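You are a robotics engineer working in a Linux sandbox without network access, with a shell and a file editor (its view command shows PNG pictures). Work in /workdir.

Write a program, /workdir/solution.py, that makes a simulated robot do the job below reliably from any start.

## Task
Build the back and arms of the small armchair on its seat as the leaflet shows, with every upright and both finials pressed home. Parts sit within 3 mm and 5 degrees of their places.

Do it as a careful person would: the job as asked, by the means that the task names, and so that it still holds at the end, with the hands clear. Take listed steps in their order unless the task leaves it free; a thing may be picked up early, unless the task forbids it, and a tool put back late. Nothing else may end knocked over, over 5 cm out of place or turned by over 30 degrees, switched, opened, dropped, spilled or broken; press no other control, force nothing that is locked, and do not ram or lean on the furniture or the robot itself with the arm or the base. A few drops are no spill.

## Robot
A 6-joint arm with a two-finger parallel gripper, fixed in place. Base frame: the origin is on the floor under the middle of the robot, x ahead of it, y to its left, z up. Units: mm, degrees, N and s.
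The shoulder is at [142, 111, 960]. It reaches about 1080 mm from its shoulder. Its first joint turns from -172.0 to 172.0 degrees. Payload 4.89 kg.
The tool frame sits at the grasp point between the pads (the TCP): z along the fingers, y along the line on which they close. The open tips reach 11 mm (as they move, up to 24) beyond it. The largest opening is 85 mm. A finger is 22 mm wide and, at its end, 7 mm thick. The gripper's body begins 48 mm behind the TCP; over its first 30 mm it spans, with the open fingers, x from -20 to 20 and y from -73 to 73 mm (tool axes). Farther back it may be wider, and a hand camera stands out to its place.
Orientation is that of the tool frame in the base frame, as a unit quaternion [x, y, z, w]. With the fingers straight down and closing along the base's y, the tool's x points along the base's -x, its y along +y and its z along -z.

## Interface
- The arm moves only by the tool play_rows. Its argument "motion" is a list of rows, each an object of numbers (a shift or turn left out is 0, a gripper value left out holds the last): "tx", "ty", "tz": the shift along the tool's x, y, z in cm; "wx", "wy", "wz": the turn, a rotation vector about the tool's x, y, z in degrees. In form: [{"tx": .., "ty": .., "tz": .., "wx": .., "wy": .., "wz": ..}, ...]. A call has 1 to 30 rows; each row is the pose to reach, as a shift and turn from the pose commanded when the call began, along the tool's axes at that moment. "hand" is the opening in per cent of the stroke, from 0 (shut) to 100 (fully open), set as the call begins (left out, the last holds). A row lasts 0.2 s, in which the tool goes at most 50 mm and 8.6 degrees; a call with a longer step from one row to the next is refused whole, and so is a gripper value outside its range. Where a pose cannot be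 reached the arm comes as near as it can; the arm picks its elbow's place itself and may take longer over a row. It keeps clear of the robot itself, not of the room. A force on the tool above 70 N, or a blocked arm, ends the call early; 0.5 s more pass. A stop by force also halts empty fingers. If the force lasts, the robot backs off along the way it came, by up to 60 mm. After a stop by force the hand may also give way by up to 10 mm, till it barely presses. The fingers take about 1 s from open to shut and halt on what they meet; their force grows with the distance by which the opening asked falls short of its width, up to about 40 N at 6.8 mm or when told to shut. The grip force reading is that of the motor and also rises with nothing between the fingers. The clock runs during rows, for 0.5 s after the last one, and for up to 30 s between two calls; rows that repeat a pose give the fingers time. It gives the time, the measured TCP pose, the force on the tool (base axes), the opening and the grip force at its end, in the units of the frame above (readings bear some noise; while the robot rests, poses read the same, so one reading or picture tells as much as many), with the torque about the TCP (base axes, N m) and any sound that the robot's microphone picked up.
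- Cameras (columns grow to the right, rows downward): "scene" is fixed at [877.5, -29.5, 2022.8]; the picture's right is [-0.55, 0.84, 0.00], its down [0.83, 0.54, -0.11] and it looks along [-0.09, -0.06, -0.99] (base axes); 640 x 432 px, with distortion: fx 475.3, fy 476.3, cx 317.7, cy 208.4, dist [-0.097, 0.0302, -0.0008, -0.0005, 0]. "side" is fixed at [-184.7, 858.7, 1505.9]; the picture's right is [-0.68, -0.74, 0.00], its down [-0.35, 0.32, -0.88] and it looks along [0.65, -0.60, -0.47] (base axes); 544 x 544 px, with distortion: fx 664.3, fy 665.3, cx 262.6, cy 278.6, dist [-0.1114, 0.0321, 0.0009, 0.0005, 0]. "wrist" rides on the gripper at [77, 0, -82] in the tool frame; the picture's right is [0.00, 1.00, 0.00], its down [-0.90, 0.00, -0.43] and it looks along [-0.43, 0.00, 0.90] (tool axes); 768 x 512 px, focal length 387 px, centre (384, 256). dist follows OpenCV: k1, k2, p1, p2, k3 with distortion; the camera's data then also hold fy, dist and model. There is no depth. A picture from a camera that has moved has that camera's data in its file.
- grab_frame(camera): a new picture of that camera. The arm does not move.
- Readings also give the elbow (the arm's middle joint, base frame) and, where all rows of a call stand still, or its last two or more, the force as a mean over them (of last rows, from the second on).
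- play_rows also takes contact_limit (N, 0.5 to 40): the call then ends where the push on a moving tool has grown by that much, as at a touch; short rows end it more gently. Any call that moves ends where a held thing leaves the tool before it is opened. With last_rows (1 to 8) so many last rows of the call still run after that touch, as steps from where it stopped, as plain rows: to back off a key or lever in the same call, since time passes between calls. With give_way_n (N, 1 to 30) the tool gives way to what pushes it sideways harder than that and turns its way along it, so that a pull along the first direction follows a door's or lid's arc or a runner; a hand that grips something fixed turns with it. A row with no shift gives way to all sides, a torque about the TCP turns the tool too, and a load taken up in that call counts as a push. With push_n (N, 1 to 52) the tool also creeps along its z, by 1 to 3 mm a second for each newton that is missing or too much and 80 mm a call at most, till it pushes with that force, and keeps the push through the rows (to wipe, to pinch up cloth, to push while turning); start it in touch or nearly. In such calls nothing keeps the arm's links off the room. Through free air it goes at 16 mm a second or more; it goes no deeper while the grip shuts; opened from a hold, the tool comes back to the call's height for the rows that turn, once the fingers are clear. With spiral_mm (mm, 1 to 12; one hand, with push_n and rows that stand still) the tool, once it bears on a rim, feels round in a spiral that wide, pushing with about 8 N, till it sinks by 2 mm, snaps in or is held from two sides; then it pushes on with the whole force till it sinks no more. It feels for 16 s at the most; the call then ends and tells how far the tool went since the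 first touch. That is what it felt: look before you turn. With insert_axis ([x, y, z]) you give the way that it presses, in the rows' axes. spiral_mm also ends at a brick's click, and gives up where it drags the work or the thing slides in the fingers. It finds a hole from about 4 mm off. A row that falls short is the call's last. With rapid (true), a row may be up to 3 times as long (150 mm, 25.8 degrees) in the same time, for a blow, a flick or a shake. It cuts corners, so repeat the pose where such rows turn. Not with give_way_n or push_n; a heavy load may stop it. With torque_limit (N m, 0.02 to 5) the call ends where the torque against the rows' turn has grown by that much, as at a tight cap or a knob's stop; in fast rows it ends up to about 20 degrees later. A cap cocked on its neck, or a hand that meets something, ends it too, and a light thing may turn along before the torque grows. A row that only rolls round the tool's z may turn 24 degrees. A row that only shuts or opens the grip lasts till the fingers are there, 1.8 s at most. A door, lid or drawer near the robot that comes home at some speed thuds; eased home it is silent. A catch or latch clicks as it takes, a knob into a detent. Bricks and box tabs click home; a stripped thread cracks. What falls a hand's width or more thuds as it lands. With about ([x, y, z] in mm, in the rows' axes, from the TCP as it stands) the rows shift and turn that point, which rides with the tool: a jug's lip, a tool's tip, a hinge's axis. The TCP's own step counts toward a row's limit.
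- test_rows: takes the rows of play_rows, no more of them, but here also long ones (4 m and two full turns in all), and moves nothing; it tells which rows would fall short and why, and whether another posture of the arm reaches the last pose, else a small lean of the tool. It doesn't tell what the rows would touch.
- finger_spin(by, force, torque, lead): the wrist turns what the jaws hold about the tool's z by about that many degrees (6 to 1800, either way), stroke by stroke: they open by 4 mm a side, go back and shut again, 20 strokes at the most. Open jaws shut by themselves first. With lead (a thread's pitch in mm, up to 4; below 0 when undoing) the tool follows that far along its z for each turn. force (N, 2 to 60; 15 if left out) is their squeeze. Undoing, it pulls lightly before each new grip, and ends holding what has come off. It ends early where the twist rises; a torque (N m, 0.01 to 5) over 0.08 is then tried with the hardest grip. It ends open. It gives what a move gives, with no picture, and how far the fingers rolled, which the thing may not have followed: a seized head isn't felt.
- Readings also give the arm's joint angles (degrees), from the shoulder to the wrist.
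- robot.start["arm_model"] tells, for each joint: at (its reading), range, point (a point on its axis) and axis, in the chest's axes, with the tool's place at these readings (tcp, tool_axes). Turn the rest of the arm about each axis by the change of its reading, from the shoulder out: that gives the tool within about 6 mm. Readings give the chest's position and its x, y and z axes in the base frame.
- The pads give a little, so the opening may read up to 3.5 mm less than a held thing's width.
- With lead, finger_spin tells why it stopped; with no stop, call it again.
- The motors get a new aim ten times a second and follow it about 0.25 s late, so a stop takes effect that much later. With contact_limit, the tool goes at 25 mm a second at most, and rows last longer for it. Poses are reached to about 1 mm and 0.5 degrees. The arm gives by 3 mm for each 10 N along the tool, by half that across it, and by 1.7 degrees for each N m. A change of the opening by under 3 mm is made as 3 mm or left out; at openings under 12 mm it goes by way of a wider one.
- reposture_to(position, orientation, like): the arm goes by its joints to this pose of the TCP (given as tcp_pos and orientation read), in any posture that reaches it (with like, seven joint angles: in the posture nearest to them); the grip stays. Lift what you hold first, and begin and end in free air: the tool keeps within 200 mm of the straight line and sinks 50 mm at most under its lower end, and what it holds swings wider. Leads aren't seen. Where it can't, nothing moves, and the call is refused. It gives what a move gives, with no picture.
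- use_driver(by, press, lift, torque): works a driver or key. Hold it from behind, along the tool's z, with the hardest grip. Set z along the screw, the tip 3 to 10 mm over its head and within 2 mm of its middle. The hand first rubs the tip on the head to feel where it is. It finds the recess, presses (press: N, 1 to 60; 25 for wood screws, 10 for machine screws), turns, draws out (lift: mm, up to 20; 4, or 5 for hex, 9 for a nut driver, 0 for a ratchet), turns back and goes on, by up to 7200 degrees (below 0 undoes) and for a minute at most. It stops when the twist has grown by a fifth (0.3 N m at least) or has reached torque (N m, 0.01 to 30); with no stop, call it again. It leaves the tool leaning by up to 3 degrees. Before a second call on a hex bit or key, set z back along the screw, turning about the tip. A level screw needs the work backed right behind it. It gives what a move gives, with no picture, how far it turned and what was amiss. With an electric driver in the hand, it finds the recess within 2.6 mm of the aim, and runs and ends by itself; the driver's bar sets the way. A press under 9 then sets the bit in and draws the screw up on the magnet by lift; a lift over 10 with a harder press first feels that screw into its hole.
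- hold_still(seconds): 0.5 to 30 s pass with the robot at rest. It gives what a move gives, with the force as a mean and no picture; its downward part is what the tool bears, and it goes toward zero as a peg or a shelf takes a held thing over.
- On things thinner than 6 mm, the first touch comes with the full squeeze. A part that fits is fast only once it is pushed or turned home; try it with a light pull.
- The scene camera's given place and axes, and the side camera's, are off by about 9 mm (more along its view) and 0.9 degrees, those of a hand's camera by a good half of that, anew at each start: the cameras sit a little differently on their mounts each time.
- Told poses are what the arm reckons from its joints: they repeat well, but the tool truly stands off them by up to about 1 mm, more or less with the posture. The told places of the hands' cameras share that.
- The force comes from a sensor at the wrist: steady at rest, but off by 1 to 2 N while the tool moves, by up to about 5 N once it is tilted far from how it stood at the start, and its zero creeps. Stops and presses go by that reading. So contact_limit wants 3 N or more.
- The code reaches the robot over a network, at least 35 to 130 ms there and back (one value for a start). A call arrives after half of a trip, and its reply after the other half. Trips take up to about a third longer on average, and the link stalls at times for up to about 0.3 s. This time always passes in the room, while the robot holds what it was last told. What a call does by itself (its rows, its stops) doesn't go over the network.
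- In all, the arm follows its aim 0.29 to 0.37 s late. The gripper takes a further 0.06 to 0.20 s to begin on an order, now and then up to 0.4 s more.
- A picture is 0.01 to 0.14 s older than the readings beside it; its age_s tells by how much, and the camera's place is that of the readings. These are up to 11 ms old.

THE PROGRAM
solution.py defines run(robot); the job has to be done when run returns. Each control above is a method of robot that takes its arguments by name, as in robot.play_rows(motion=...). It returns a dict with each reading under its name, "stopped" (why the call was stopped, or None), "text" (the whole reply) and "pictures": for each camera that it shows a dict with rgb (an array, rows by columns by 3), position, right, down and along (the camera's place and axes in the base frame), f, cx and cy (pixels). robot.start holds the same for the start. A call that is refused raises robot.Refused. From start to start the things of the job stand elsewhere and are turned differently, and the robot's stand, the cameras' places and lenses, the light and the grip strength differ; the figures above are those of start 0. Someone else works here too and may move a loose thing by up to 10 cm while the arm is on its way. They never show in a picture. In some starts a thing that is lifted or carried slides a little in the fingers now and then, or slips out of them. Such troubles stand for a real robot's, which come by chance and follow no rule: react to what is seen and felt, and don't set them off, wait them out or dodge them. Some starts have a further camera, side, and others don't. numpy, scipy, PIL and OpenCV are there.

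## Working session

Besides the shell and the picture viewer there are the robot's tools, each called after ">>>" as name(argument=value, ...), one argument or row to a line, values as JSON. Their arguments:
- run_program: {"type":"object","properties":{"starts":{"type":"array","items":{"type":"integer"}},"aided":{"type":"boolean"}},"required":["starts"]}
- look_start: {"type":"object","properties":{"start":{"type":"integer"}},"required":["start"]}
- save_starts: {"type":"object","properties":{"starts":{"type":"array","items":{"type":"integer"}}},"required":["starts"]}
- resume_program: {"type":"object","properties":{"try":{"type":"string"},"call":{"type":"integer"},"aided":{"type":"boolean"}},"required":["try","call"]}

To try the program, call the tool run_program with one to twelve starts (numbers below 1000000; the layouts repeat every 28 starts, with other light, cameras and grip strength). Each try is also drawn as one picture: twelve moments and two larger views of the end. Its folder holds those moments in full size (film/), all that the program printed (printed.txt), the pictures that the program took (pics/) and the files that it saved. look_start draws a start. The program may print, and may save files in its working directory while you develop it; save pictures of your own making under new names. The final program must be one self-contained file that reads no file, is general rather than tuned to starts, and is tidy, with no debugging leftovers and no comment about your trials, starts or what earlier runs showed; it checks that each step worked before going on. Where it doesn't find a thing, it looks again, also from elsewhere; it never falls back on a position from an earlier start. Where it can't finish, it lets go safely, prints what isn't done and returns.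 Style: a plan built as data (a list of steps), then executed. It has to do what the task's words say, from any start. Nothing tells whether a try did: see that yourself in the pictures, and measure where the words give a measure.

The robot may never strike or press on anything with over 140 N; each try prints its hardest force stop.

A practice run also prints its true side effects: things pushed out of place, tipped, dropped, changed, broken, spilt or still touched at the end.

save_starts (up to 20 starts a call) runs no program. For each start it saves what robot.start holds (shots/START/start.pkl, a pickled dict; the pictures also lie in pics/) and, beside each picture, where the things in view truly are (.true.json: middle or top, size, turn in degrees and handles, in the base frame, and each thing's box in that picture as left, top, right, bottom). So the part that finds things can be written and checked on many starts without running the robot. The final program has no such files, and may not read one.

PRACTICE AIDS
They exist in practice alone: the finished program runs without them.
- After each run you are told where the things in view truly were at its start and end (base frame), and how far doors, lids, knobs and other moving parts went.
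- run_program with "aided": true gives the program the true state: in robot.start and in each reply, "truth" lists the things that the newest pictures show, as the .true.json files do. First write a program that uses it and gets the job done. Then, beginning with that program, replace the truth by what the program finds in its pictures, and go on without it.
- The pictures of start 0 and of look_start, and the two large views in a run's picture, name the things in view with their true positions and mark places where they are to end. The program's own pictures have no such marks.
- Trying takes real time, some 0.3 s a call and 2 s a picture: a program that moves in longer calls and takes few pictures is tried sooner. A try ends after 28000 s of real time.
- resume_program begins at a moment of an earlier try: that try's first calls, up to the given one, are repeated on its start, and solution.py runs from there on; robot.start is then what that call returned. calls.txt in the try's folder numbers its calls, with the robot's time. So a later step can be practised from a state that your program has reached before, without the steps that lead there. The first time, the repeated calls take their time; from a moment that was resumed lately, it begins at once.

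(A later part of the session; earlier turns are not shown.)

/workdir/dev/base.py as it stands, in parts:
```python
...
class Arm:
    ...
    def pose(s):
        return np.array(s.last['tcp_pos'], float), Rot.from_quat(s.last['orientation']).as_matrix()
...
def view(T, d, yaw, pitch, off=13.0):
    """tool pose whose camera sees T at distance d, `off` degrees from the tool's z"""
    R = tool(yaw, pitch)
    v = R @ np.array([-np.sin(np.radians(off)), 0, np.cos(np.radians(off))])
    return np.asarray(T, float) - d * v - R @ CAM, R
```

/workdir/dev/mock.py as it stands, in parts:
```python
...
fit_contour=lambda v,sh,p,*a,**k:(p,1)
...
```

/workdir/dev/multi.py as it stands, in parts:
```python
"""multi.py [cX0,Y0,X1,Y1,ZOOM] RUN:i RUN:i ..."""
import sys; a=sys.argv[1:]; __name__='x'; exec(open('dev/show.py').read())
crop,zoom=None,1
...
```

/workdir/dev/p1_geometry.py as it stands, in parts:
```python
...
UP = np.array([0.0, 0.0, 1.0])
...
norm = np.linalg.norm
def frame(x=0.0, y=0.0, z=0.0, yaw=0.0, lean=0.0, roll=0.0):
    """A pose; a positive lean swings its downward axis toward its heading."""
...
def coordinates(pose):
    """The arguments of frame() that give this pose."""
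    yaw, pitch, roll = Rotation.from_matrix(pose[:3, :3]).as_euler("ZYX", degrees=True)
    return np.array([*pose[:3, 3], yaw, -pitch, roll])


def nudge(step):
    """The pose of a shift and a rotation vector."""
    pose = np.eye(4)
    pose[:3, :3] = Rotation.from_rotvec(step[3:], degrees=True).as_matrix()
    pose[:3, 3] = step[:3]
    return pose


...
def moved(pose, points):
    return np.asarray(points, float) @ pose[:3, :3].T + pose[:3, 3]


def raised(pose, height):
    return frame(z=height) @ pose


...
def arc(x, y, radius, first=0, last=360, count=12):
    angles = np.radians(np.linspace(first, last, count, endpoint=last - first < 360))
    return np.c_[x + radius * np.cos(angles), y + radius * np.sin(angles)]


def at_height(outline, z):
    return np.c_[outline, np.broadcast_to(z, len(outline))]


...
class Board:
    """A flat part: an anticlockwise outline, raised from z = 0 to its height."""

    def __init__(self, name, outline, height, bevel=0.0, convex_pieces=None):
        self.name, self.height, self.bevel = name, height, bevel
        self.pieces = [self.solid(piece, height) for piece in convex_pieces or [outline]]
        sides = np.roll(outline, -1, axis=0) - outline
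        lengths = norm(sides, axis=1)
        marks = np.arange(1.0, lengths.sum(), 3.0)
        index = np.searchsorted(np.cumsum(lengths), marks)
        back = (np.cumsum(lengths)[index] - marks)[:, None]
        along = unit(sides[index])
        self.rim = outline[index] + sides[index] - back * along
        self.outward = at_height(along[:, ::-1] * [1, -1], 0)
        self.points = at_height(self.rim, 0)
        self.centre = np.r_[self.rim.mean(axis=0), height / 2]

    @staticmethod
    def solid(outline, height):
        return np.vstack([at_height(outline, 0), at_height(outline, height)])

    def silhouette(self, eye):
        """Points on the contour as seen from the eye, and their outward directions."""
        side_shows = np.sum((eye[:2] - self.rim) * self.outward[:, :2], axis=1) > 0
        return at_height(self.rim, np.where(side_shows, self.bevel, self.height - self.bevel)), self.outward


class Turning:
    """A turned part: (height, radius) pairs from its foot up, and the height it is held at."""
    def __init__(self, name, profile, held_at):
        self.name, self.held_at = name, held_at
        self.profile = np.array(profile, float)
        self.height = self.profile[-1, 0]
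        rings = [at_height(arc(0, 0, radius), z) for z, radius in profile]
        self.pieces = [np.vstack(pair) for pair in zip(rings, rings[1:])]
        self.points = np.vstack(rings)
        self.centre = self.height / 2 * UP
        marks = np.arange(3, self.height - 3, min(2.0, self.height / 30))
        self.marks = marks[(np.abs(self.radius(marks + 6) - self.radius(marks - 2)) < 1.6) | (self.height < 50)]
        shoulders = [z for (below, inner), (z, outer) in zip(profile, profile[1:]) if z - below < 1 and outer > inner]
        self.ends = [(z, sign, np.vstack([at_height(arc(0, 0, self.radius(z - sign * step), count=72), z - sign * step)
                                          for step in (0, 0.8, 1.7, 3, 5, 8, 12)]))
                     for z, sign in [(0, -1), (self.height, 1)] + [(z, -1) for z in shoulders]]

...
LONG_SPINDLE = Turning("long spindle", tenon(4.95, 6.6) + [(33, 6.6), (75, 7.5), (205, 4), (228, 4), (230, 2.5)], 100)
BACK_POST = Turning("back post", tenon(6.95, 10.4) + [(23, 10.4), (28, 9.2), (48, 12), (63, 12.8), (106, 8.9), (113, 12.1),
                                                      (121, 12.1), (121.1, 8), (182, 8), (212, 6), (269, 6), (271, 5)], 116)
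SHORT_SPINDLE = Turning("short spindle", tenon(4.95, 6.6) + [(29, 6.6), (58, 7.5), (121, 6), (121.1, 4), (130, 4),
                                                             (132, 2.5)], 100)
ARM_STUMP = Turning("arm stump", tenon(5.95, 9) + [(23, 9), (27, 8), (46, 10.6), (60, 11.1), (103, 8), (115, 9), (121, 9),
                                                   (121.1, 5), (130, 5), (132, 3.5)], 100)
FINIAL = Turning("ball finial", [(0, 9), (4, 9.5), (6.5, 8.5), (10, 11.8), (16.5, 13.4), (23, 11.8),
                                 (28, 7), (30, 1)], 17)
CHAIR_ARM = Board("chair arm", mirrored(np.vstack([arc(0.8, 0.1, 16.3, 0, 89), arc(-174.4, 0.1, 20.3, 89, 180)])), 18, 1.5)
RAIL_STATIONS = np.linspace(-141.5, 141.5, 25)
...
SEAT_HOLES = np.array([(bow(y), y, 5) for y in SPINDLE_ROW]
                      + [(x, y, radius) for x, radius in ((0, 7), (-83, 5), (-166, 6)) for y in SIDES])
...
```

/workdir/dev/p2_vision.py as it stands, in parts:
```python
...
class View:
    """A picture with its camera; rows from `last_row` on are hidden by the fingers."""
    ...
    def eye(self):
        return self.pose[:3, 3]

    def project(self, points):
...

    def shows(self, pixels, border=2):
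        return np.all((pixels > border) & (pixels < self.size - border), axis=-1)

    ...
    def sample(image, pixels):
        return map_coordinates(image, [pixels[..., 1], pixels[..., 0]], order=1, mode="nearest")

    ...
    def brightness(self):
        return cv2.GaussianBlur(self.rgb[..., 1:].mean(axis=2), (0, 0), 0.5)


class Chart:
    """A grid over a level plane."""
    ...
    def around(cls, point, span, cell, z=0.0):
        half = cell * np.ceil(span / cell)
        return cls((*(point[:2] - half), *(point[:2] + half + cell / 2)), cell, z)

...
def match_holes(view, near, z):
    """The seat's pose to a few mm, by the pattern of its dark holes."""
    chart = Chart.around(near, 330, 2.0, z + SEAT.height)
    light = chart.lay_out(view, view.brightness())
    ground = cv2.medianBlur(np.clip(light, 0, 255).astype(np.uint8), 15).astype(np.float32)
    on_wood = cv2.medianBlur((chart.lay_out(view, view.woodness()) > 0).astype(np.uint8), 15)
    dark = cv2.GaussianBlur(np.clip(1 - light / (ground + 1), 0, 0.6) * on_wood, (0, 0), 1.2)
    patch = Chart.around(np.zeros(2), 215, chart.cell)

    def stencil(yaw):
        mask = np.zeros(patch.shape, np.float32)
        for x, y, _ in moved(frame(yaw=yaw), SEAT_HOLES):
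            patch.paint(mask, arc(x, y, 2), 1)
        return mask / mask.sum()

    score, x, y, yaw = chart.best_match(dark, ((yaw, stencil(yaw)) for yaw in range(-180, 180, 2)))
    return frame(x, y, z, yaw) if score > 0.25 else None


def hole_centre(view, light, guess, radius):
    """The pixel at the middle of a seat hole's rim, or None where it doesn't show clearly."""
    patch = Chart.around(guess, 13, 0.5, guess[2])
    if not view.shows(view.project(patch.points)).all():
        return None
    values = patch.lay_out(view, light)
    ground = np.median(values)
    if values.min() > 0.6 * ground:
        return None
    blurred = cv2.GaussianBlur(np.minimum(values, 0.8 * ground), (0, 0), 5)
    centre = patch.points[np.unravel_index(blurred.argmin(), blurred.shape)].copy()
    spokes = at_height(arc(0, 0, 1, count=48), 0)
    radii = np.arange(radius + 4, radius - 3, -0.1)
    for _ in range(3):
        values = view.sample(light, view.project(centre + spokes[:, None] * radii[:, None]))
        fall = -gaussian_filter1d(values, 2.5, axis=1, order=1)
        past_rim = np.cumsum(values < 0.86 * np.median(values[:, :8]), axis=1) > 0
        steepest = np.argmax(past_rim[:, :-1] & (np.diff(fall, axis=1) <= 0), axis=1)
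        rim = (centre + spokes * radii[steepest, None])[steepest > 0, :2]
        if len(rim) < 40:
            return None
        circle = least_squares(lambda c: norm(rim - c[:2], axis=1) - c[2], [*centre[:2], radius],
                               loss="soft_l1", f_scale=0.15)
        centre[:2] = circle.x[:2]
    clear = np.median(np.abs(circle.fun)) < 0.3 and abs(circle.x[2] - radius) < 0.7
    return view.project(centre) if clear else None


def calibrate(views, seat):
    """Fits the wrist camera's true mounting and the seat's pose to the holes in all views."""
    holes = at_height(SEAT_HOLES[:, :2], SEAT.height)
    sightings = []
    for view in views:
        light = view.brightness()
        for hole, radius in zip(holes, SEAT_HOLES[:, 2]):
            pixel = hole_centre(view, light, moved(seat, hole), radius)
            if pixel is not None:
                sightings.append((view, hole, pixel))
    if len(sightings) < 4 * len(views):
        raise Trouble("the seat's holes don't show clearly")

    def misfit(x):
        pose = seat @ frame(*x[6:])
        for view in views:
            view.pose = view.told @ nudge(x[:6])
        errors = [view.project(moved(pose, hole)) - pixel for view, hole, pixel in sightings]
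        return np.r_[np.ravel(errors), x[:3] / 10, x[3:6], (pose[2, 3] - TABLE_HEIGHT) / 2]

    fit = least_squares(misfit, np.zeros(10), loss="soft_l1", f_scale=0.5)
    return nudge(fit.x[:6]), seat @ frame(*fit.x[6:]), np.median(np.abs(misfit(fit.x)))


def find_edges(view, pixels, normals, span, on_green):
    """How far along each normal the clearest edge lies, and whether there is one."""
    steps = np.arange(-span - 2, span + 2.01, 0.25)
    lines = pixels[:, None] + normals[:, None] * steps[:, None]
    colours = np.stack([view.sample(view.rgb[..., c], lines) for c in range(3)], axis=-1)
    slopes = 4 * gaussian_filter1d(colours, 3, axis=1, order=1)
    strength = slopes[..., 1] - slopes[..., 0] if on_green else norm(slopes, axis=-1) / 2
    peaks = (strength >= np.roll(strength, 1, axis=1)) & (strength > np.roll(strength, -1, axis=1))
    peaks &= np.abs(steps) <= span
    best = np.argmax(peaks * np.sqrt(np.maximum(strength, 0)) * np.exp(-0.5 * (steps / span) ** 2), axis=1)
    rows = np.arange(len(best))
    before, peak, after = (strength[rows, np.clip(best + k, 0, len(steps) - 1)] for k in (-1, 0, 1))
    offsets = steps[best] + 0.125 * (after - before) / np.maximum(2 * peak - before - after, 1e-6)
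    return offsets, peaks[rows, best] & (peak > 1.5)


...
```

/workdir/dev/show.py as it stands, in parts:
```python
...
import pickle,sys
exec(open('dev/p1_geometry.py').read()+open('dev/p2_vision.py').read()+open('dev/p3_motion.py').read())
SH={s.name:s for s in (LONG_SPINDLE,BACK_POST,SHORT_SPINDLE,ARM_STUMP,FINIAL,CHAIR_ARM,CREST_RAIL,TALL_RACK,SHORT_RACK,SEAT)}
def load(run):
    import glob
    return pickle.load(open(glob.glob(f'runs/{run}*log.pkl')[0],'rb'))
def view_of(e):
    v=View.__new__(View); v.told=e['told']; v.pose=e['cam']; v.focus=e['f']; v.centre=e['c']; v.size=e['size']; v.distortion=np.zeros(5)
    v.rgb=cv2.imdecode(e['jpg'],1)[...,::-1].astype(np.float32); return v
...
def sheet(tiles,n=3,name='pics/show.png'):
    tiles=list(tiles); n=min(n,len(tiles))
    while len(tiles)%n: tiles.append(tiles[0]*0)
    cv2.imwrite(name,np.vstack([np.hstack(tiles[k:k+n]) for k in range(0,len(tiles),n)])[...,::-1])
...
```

View /workdir/pics/show.png

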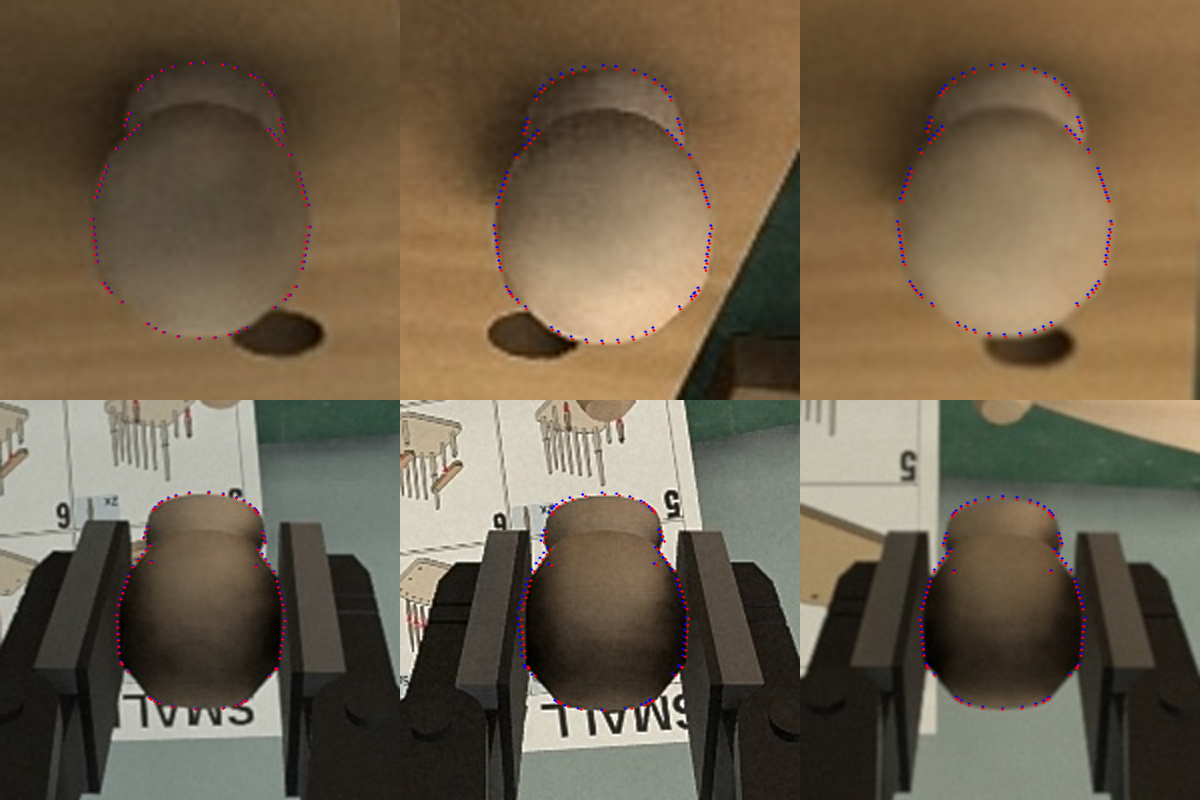

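```bash
cd /workdir; cp -r dev /tmp/dev_014; python - <<'E'
def edit(p, pairs):
    s=open(p).read()
    for a,b in pairs:
        if isinstance(a,tuple):
            i=s.index(a[0]); j=s.index(a[1],i); s=s[:i]+b+s[j:]
        else:
            assert s.count(a)==1,(p,a,s.count(a)); s=s.replace(a,b)
    open(p,'w').write(s)

edit('dev/p1_geometry.py',[
(('FINIAL = Turning(','CHAIR_ARM = '),'''FINIAL = Turning("ball finial", [(0, 9.5), (6, 10.5), (6.5, 9.2), (11, 12), (17.6, 13.4), (24.8, 12.3), (30, 7.5)], 17)
'''),
('''        self.centre = np.r_[self.rim.mean(axis=0), height / 2]
''','''        self.centre = np.r_[self.rim.mean(axis=0), height / 2]
        self.flat = frame(*-self.centre[:2])
'''),
('''    """A flat part: an anticlockwise outline, raised from z = 0 to its height."""
''','''    """A flat part: an anticlockwise outline, raised from z = 0 to its height.

    Here and for a turning, `flat` is its pose when it lies on a level plane, with its middle over the origin.
    """
'''),
('''        self.centre = self.height / 2 * UP
''','''        self.centre = self.height / 2 * UP
        sides = [frame(lean=lean) @ frame(*-self.centre) for lean in np.arange(-96, -75, 0.25)]
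        self.flat = min((raised(side, -moved(side, self.points)[:, 2].min()) for side in sides),
                        key=lambda side: moved(side, held_at * UP * 0.6 + self.centre * 0.3)[2])
'''),
])
edit('dev/p2_vision.py',[
('''    def shows(self, pixels, border=2):''','''    def on_level(self, pixel, z):
        sight = self.pose[:3, :3] @ np.r_[(pixel - self.centre) / self.focus, 1]
        return self.eye + sight * (z - self.eye[2]) / sight[2]

    def shows(self, pixels, border=2):'''),
(('    patch = Chart.around(guess, 13, 0.5','def calibrate('),'''    patch = Chart.around(guess, reach + radius, 0.5, guess[2])
    if not view.shows(view.project(guess), 6):
        return None
    values = view.sample(light, view.project(patch.points))
    ground = np.percentile(values, 65)
    if values.min() > 0.6 * ground:
        return None
    blurred = cv2.GaussianBlur(np.minimum(values, 0.8 * ground), (0, 0), 5)
    blurred[norm(patch.points - guess, axis=-1) > reach] = ground
    centre = patch.points[np.unravel_index(blurred.argmin(), blurred.shape)].copy()
    spokes = at_height(arc(0, 0, 1, count=48), 0)
    radii = np.arange(radius + 4, radius - 3, -0.1)
    for _ in range(4):
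        pixels = view.project(centre + spokes[:, None] * radii[:, None])
        values = view.sample(light, pixels)
        fall = -gaussian_filter1d(values, 2.5, axis=1, order=1)
        past_rim = np.cumsum(values < 0.86 * np.median(values[:, :8], axis=1).clip(0.8 * ground)[:, None], axis=1) > 0
        steepest = np.argmax(past_rim[:, :-1] & (np.diff(fall, axis=1) <= 0), axis=1)
        rim = (centre + spokes * radii[steepest, None])[(steepest > 3) & view.shows(pixels[:, 20], 0), :2]
        if len(rim) < 28:
            return None
        circle = least_squares(lambda c: np.r_[norm(rim - c[:2], axis=1) - c[2], c[2] - radius], [*centre[:2], radius],
                               loss="soft_l1", f_scale=0.15)
        centre[:2] = circle.x[:2]
    clear = np.median(np.abs(circle.fun)) < 0.3 and abs(circle.x[2] - radius) < 0.7
    return view.project(centre) if clear else None


'''),
('def hole_centre(view, light, guess, radius):','def hole_centre(view, light, guess, radius, reach):'),
('hole_centre(view, light, moved(seat, hole), radius)','hole_centre(view, light, moved(seat, hole), radius, 9)'),
])
E
cat > /tmp/t2.py <<'E'
import sys; __name__='x'; exec(open('dev/show.py').read())
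np.set_printoptions(suppress=True,precision=1,linewidth=200)
for sh in (LONG_SPINDLE,BACK_POST,SHORT_SPINDLE,ARM_STUMP,FINIAL): print(sh.name,coordinates(sh.flat))
for r in (0,3,6,8,9,15,22):
    L=load(f'014_start{r}/'); S=pickle.load(open(f'runs/014_start{r}/states.pkl','rb')); seat=np.array(S[2]['chair'][1]); out=[]; prev=''
    for i,e in enumerate(L):
        sh=SH[e['shape']]
        if e['who'].startswith('see') and prev=='take' and isinstance(sh,Turning):
            v=view_of(e); H=moved(seat,at_height(SEAT_HOLES[:,:2],22)); k=np.argmin(norm(H[:,:2]-e['pose'][:2,3],axis=1))
            R=e['pose'][:3,:3]
            if sh is FINIAL:
                q=frame(*H[k]-16*UP); t,s=fit_contour(v,BACK_POST,q,[2,2,0,0,0,0],10,above=259); out.append(f"P{((t-q)[:3,3]@R)[:2]}{s:.2f}"); continue
            p=hole_centre(v,v.brightness(),H[k],SEAT_HOLES[k,2],4)
            out.append(f"{'None@%d'%v.project(H[k])[1] if p is None else ((v.on_level(p,H[k,2])-H[k]))[:2]}".replace(' ',',').replace('[,','[').replace(',,',',').replace(',]',']'))
        prev=e['who']
    print(r,*out)
E
python /tmp/t2.py; cat dev/mock.py dev/t_survey.py | head -70
```

```text
long spindle [-115.     0.     9.1  180.   -88.8  180. ]
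back post [-135.5    0.    13.7  180.   -89.2  180. ]
short spindle [-66.    0.    8.8 180.  -88.8 180. ]
arm stump [-66.    0.   13.2 180.  -88.  180. ]
ball finial [-14.7   0.    9.5   0.  -78.    0. ]
0 None@15 [0.3,0.8] [-0.1,-0.2] None@16 [-0.1,-0.2] None@-15 None@-13 None@17 [0.2,0.4] None@14 None@11
3 None@31 [-0.4,1.] [-0.1,1.1] [0.6,1.4] [1.1,-0.3] None@5 None@4 [-0.7,0.4] [1.2,-0.4] [0.2,1.2] [0.8,0.9]
6 [0.3,0.7] [-0.8,2.] [-0.5,1.6] None@40 [-0.6,1.4] [2.,2.2]
8 [0.7,0.4] None@22 [2.8,-0.9] [1.6,-0.6] [2.1,1.] None@-3 None@-8
9 [-0.1,-0.7] None@34 [1.6,-0.8] None@36 [-0.6,0.7] None@4 None@5 None@33 [-1.,,0.4] None@35 [-0.7,-0.7] P[-1.7  1.4]1.00 P[0.3 0.6]0.91
15 [0.,0.5] None@38 [1.8,-1.] None@37 [1.8,-1.1] [0.7,-0.4] [2.2,0.6] [1.2,0.8] None@39 [1.4,0.9] None@39 P[ 3.8 -1.6]0.83 P[ 2.2 -1. ]1.00
22 [-0.,,0.5] [-0.1,0.6] [0.2,1.5] [0.7,2.] [-0.4,1.3] [0.7,2.] None@10 [0.6,1.1] [-0.5,1.] [0.5,1.3] [-0.,,1.1] P[-0.9 -0.5]1.00 P[0.2 0.8]1.00
"""planning only, on the saved starts with true places"""
import pickle,json,time,sys,os
for n in ('p1_geometry','p2_vision','p3_motion','p4_job'): exec(open(f'dev/{n}.py').read())
np.set_printoptions(suppress=True,linewidth=200,precision=0)
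def world(i):
    d=pickle.load(open(f'shots/{i}/start.pkl','rb'))
    T=[]
    for cam in ('scene','side','wrist'):
        f=f'shots/{i}/pics/000_{cam}.true.json'
        if os.path.exists(f):
            for x in json.load(open(f))['things']:
                if not any(y['centre']==x['centre'] for y in T): T.append(x)
    class R: start=d; Refused=KeyError
    s=Workshop(R); v=View(d['pictures']['scene']); s.table_top=table_top(v); sv=Survey(v,*s.table_top)
    by=lambda n:[x for x in T if x['name']==n]
    s.chair.pose,share=sv.find(s.chair); s.leaflet.pose,_=sv.find(s.leaflet)
    if share<0.55 or len(by('back post'))<2 or len(by('arm stump'))<2 or len(by('chair arm'))<2 or not by('curved crest rail'): return None
    for rack,n,off in ((s.racks[0],'back post',84),(s.racks[1],'arm stump',56)):
        c=np.mean([x['centre'] for x in by(n)],0); rack.pose=frame(c[0],c[1],740,by(n)[0]['yaw']+90)@frame(-off)
    sv.discount(s.chair); sv.discount(s.racks[0]); p,sh=sv.find(s.racks[1])
    if sh>0.8:
        s.scene_error=frame(*(s.racks[1].pose-p)[:2,3]); s.chair.pose=s.scene_error@s.chair.pose; s.leaflet.pose=s.scene_error@s.leaflet.pose; s.table_top[0].shift(s.scene_error)
    s.loose=[Thing(CHAIR_ARM,frame(*x['centre'][:2],740,x['yaw']+90)@frame(89.3)) for x in by('chair arm')]
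    x=by('curved crest rail')[0]; s.loose.append(Thing(CREST_RAIL,frame(*x['centre'][:2],740,x['yaw']+90)@frame(-8)))
    return s
OUT=[]
def setpose(h,p,gap=None):
    h.reading=dict(tcp_pos=p[:3,3],orientation=Rotation.from_matrix(p[:3,:3]).as_quat(),finger_gap=h.gap if gap is None else gap,contact_force=[0,0,0])
    return True
Hand.glide=lambda h,g,step=0,**k:setpose(h,g)
def _shift(h,way,step,limit=None):
    setpose(h,frame(*way)@h.place); return not(limit and way[2]<0)
Hand.shift=_shift
Hand.press=lambda *a:True
Hand.set_gap=lambda h,g:setpose(h,h.place,g or h.width)
Bench.look=lambda *a:None
def _locate(s,t):
    c=moved(t.pose,t.shape.centre); s.look_at(moved(t.pose,np.vstack(t.shape.pieces)),bearing(c),25,330)
Bench.locate=_locate
fit_contour=lambda v,sh,p,*a,**k:(p,1)
_take=Workshop.take
def take(s,part,g,pose):
    s.hand.width=g.width; co=coordinates(g.pose@FINGERS_DOWN); sh=part.shape
    r=roomiest(s.relief(part),pose,g.entry,g.opening,LIFT,False)[1]
    OUT.append(str(r)+(f'({co[0] if sh is CHAIR_ARM else co[1]:.0f},{co[3]:.0f},{co[4]:.0f},{g.roll})' if isinstance(sh,Board) else f'({co[4]:.0f})' if sh is FINIAL else ''))
    _take(s,part,g,pose)
Workshop.take=take
def enter(s,step,home):
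    OUT[-1]+='/'+str(roomiest(s.relief(),home,s.grip.pose,s.grip.opening,20,False)[1])
    if step.place[2,3]==FOOT and not s.relief().leeway([raised(home@frame(-18),HOLE_DEPTH)@s.grip.pose],hand_points(round(s.grip.width))): OUT[-1]+='T!'
    s.bring(home)
Workshop.enter=enter
Workshop.feel_down=lambda s,level,limit=0:s.hand.shift((level-s.held.place[2,3])*UP,1)
_drag=Workshop.drag
def drag(s,b):
    p=b.pose; _drag(s,b); OUT.append(f'DRAG{norm(b.pose-p):.0f}')
Workshop.drag=drag
_put=Workshop.put_down
def put(s,spot): OUT[-1]+=f'->{moved(spot,s.held.shape.centre)[:2]}'; _put(s,spot)
Workshop.put_down=put
if __name__=='__main__':
  for i in map(int,sys.argv[1:]):
    s=world(i)
    if s is None: print(i,'hidden'); continue
    t=time.time(); setpose(s.hand,PARKING[0]); OUT.clear(); worst=0
    for step in PLAN[1:]:
        t1=time.time()
        try: step.action(s,step)
        except Trouble as e:
            import traceback; print(i,[f.name for f in traceback.extract_tb(e.__traceback__)],e,OUT,s.hand.place[:3,3])
```

```bash
cd /workdir; cat > dev/ed.py <<'E'
def edit(p, pairs):
    s=open(p).read()
    for a,b in pairs:
        if isinstance(a,tuple):
            i=s.index(a[0]); j=s.index(a[1],i) if a[1] else len(s); s=s[:i]+b+s[j:]
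        else:
            assert s.count(a)==1,(p,a,s.count(a)); s=s.replace(a,b)
    open(p,'w').write(s)
E
cat > /tmp/t6.py <<'E'
import sys; __name__='x'; exec(open('dev/show.py').read())
src=open('dev/p2_vision.py').read(); f=src[src.index('def hole_centre'):src.index('def calibrate')]
f=f.replace('        if len(rim) < 28:','        G["rim"]=rim; G["n"]=len(rim)\n        if len(rim) < 28:').replace('    clear = np','    G["r"]=circle.x[2]; G["m"]=np.median(np.abs(circle.fun))\n    clear = np'); G={}; exec(f)
T=[]
for r in (3,6,8,9,15):
    L=load(f'014_start{r}/'); S=pickle.load(open(f'runs/014_start{r}/states.pkl','rb')); seat=np.array(S[2]['chair'][1]); prev=''
    for i,e in enumerate(L):
        sh=SH[e['shape']]
        if e['who'].startswith('see') and prev=='take' and isinstance(sh,Turning) and sh is not FINIAL:
            v=view_of(e); H=moved(seat,at_height(SEAT_HOLES[:,:2],22)); k=np.argmin(norm(H[:,:2]-e['pose'][:2,3],axis=1)); G.clear()
            p=hole_centre(v,v.brightness(),H[k],SEAT_HOLES[k,2],4); c=v.project(H[k])
            if p is None and c[1]>20 and len(T)<10:
                print(r,i,{a:round(b,2) for a,b in G.items() if a!='rim'})
                x0,y0=int(c[0])-25,max(int(c[1])-25,0); im=cv2.resize(v.rgb.astype(np.uint8)[y0:y0+50,x0:x0+50],None,fx=6,fy=6,interpolation=cv2.INTER_CUBIC)
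                for q in (v.project(at_height(G['rim'],H[k,2]))-[x0,y0]+.5)*6 if 'rim' in G else []: cv2.circle(im,tuple(q.astype(int)),1,(255,0,0),-1)
                T.append(im)
        prev=e['who']
sheet(T,5)
E
python /tmp/t6.py
```

```text
3 7 {'n': 48, 'r': np.float64(5.41), 'm': np.float64(0.39)}
6 24 {'n': 48, 'r': np.float64(5.36), 'm': np.float64(0.31)}
8 11 {'n': 48, 'r': np.float64(5.73), 'm': np.float64(0.23)}
9 11 {'n': 48, 'r': np.float64(5.71), 'm': np.float64(0.21)}
9 17 {'n': 48, 'r': np.float64(5.71), 'm': np.float64(0.2)}
9 33 {'n': 48, 'r': np.float64(5.43), 'm': np.float64(0.33)}
9 39 {'n': 48, 'r': np.float64(6.48), 'm': np.float64(0.31)}
15 10 {'n': 48, 'r': np.float64(5.71), 'm': np.float64(0.28)}
15 18 {'n': 48, 'r': np.float64(5.5), 'm': np.float64(0.32)}
15 36 {'n': 48, 'r': np.float64(5.52), 'm': np.float64(0.33)}
```

View /workdir/pics/show.png

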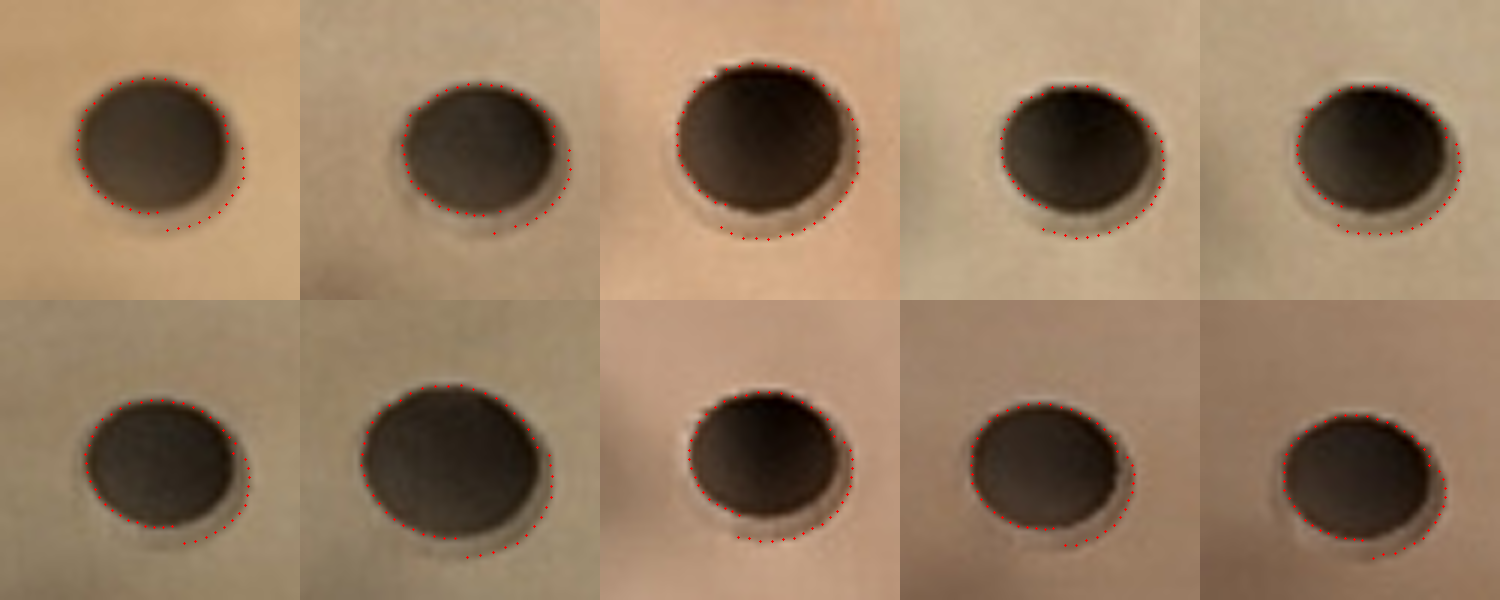

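```bash
cd /workdir; cat runs/014_start3/pics/0*_wrist.json | head -c 600; echo; ls runs/014_start3/pics | grep wrist.png | head -9; grep -h calibrated runs/014_*/printed.txt | head -3
cat > /tmp/t7.py <<'E'
import sys,json,glob; __name__='x'; exec(open('dev/show.py').read())
np.set_printoptions(suppress=True,precision=1,linewidth=220)
src=open('dev/p2_vision.py').read(); f0=src[src.index('def hole_centre'):src.index('def find_edges')]
def pic(p):
    d=json.load(open(p[:-4]+'.json')); d['rgb']=cv2.imread(p)[...,::-1]; return View(d,288)
for thr,dz in ((0.86,0),(0.62,1.1),(0.7,1.1)):
  exec(f0.replace('0.86',str(thr)).replace('SEAT.height',f'SEAT.height-{dz}').replace('return nudge(fit.x[:6]),','G.append(len(sightings)); return nudge(fit.x[:6]),')); G=[]; E=[]; A=[]
  for r in (0,3,4,6,7,8,9,10,11,15,16,22):
    L=load(f'014_start{r}/'); S=pickle.load(open(f'runs/014_start{r}/states.pkl','rb')); seat=np.array(S[1]['chair'][1])
    V=[pic(p) for p in sorted(glob.glob(f'runs/014_start{r}/pics/*_wrist.png'))[1:7]]
    for v in V: v.pose=v.told@np.array(S[1]['mount'])
    for _ in range(2): m,seat,err=calibrate(V,seat)
    E.append(round(err,3)); prev=''; out=[]
    for e in L:
        sh=SH[e['shape']]
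        if e['who'].startswith('see') and prev=='take' and isinstance(sh,Turning) and sh is not FINIAL:
            v=view_of(e); v.pose=v.told@m; H=moved(seat,at_height(SEAT_HOLES[:,:2],22-dz)); k=np.argmin(norm(H[:,:2]-e['pose'][:2,3],axis=1))
            p=hole_centre(v,v.brightness(),H[k],SEAT_HOLES[k,2],4)
            if v.project(H[k])[1]>8: out.append([np.nan]*2 if p is None else ((v.on_level(p,H[k,2])-H[k])@e['pose'][:3,:3])[:2])
        prev=e['who']
    A+=out
    if thr==0.62: print(r,round(seat[2,3],1),np.array(out).T.tolist().__repr__()[:0],*np.array(out)[:7])
  A=np.array(A); print(thr,dz,np.mean(E).round(3),G[1::2],'none',np.isnan(A[:,0]).sum(),len(A),np.nanmean(A,0),np.nanstd(A,0))
E
python /tmp/t7.py
```

```text
{"position": [535.4, 110.9, 1168.0], "right": [0.0004, 1.0, -0.0007], "down": [0.903, 0.0, 0.4295], "along": [0.4295, -0.0009, -0.903], "f": 387.0, "cx": 384.0, "cy": 256.0, "age_s": 0.02}{"position": [586.2, -36.9, 1073.4], "right": [0.0623, 0.998, -0.0017], "down": [0.8145, -0.0499, 0.5781], "along": [0.5769, -0.0375, -0.8159], "f": 387.0, "cx": 384.0, "cy": 256.0, "age_s": 0.031}{"position": [652.7, -119.2, 1042.4], "right": [-0.9436, 0.331, -0.0024], "down": [0.2833, 0.8112, 0.5116], "along": [0.1712, 0.4821, -0.8592], "f": 387.0, "cx": 384.0, "cy": 256.0, "age_s": 0.028}{"position": [631.
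000_wrist.png
008_wrist.png
011_wrist.png
014_wrist.png
017_wrist.png
020_wrist.png
022_wrist.png
025_wrist.png
029_wrist.png
[17] calibrated [0.91, 3.14, 5.19, -0.86, -0.02, 0.12] [897.97, -51.48, 739.78, -0.02, -0.0, 0.0] 0.11
[17] calibrated [0.65, 2.75, 5.33, -0.9, 0.01, 0.11] [897.94, -51.62, 739.58, -0.02, -0.0, 0.0] 0.13
[17] calibrated [-1.92, -0.72, -4.57, 0.18, 0.08, -0.2] [797.95, -149.25, 739.41, 0.13, -0.0, 0.0] 0.14
0.86 0 0.13 [50, 44, 44, 48, 48, 43, 44, 48, 48, 42, 47, 47] none 29 93 [0.4 0.5] [1.  0.8]
0 740.4  [-0. -0.] [ 0.3 -0.2] [ 0.2 -0.1] [ 0.4 -0.2] [ 0.2 -0.2] [-0.3 -0.1] [0.2 0.1]
3 740.0  [-0.3 -0.1] [0.  0.5] [-0.7  0.7] [ 0.7 -0. ] [0.6 1.1] [-0.7  0.2] [ 0.9 -0.7]
4 740.1  [-0.   0.4] [0.1 0.3] [-1.2  1. ] [0.5 1.1] [nan nan]
6 740.1  [0.  0.3] [0.3 1.2] [-0.8  1.2] [-0.5  1.4] [-1.4 -0. ] [1.7 0. ]
7 740.2  [-0.5  0.1] [-1.3 -0.4] [-0.2 -0.7] [-1.2 -0.1] [-0.5 -0.8] [0.5 0.7] [ 1.3 -0.2]
8 740.6  [ 0.2 -0.2] [0.4 0.2] [ 2.7 -1.1] [ 1.3 -1.3] [1.9 0.7]
9 740.3  [-0.1 -0.7] [-0.2  1.3] [ 1.5 -0.8] [-0.3  1.2] [-1.  -0.1] [0.7 0.2] [-1.3  0.1]
10 740.3  [-0.3 -0.3] [-0.2 -0.1] [-0.3 -0. ] [-0.8 -0.1] [ 0.6 -0.4] [-1.8 -0.6] [-1.4 -1.1]
11 740.1  [0.  0.7] [0.2 0.2] [0.4 0.4] [0.  1.6] [-0.1  1.5] [-0.3  1.4] [-0.1  1.3]
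15 740.2  [-0.2 -0.1] [-0.1  0.4] [1.7 1. ] [ 0.9 -1. ] [1.9 0.9] [ 0.6 -1. ] [1.6 1.2]
16 740.1 
22 740.6  [-0.2  0.4] [-0.2  0.4] [-0.1  1.4] [0.9 0.3] [-0.5  1.1] [0.4 0.7] [nan nan]
0.62 1.1 0.113 [42, 40, 43, 41, 43, 44, 43, 49, 41, 45, 46, 40] none 2 94 [0.1 0.3] [0.9 0.7]
0.7 1.1 0.121 [50, 44, 47, 48, 48, 48, 50, 50, 50, 51, 47, 45] none 2 94 [0.1 0.4] [0.9 0.7]
```

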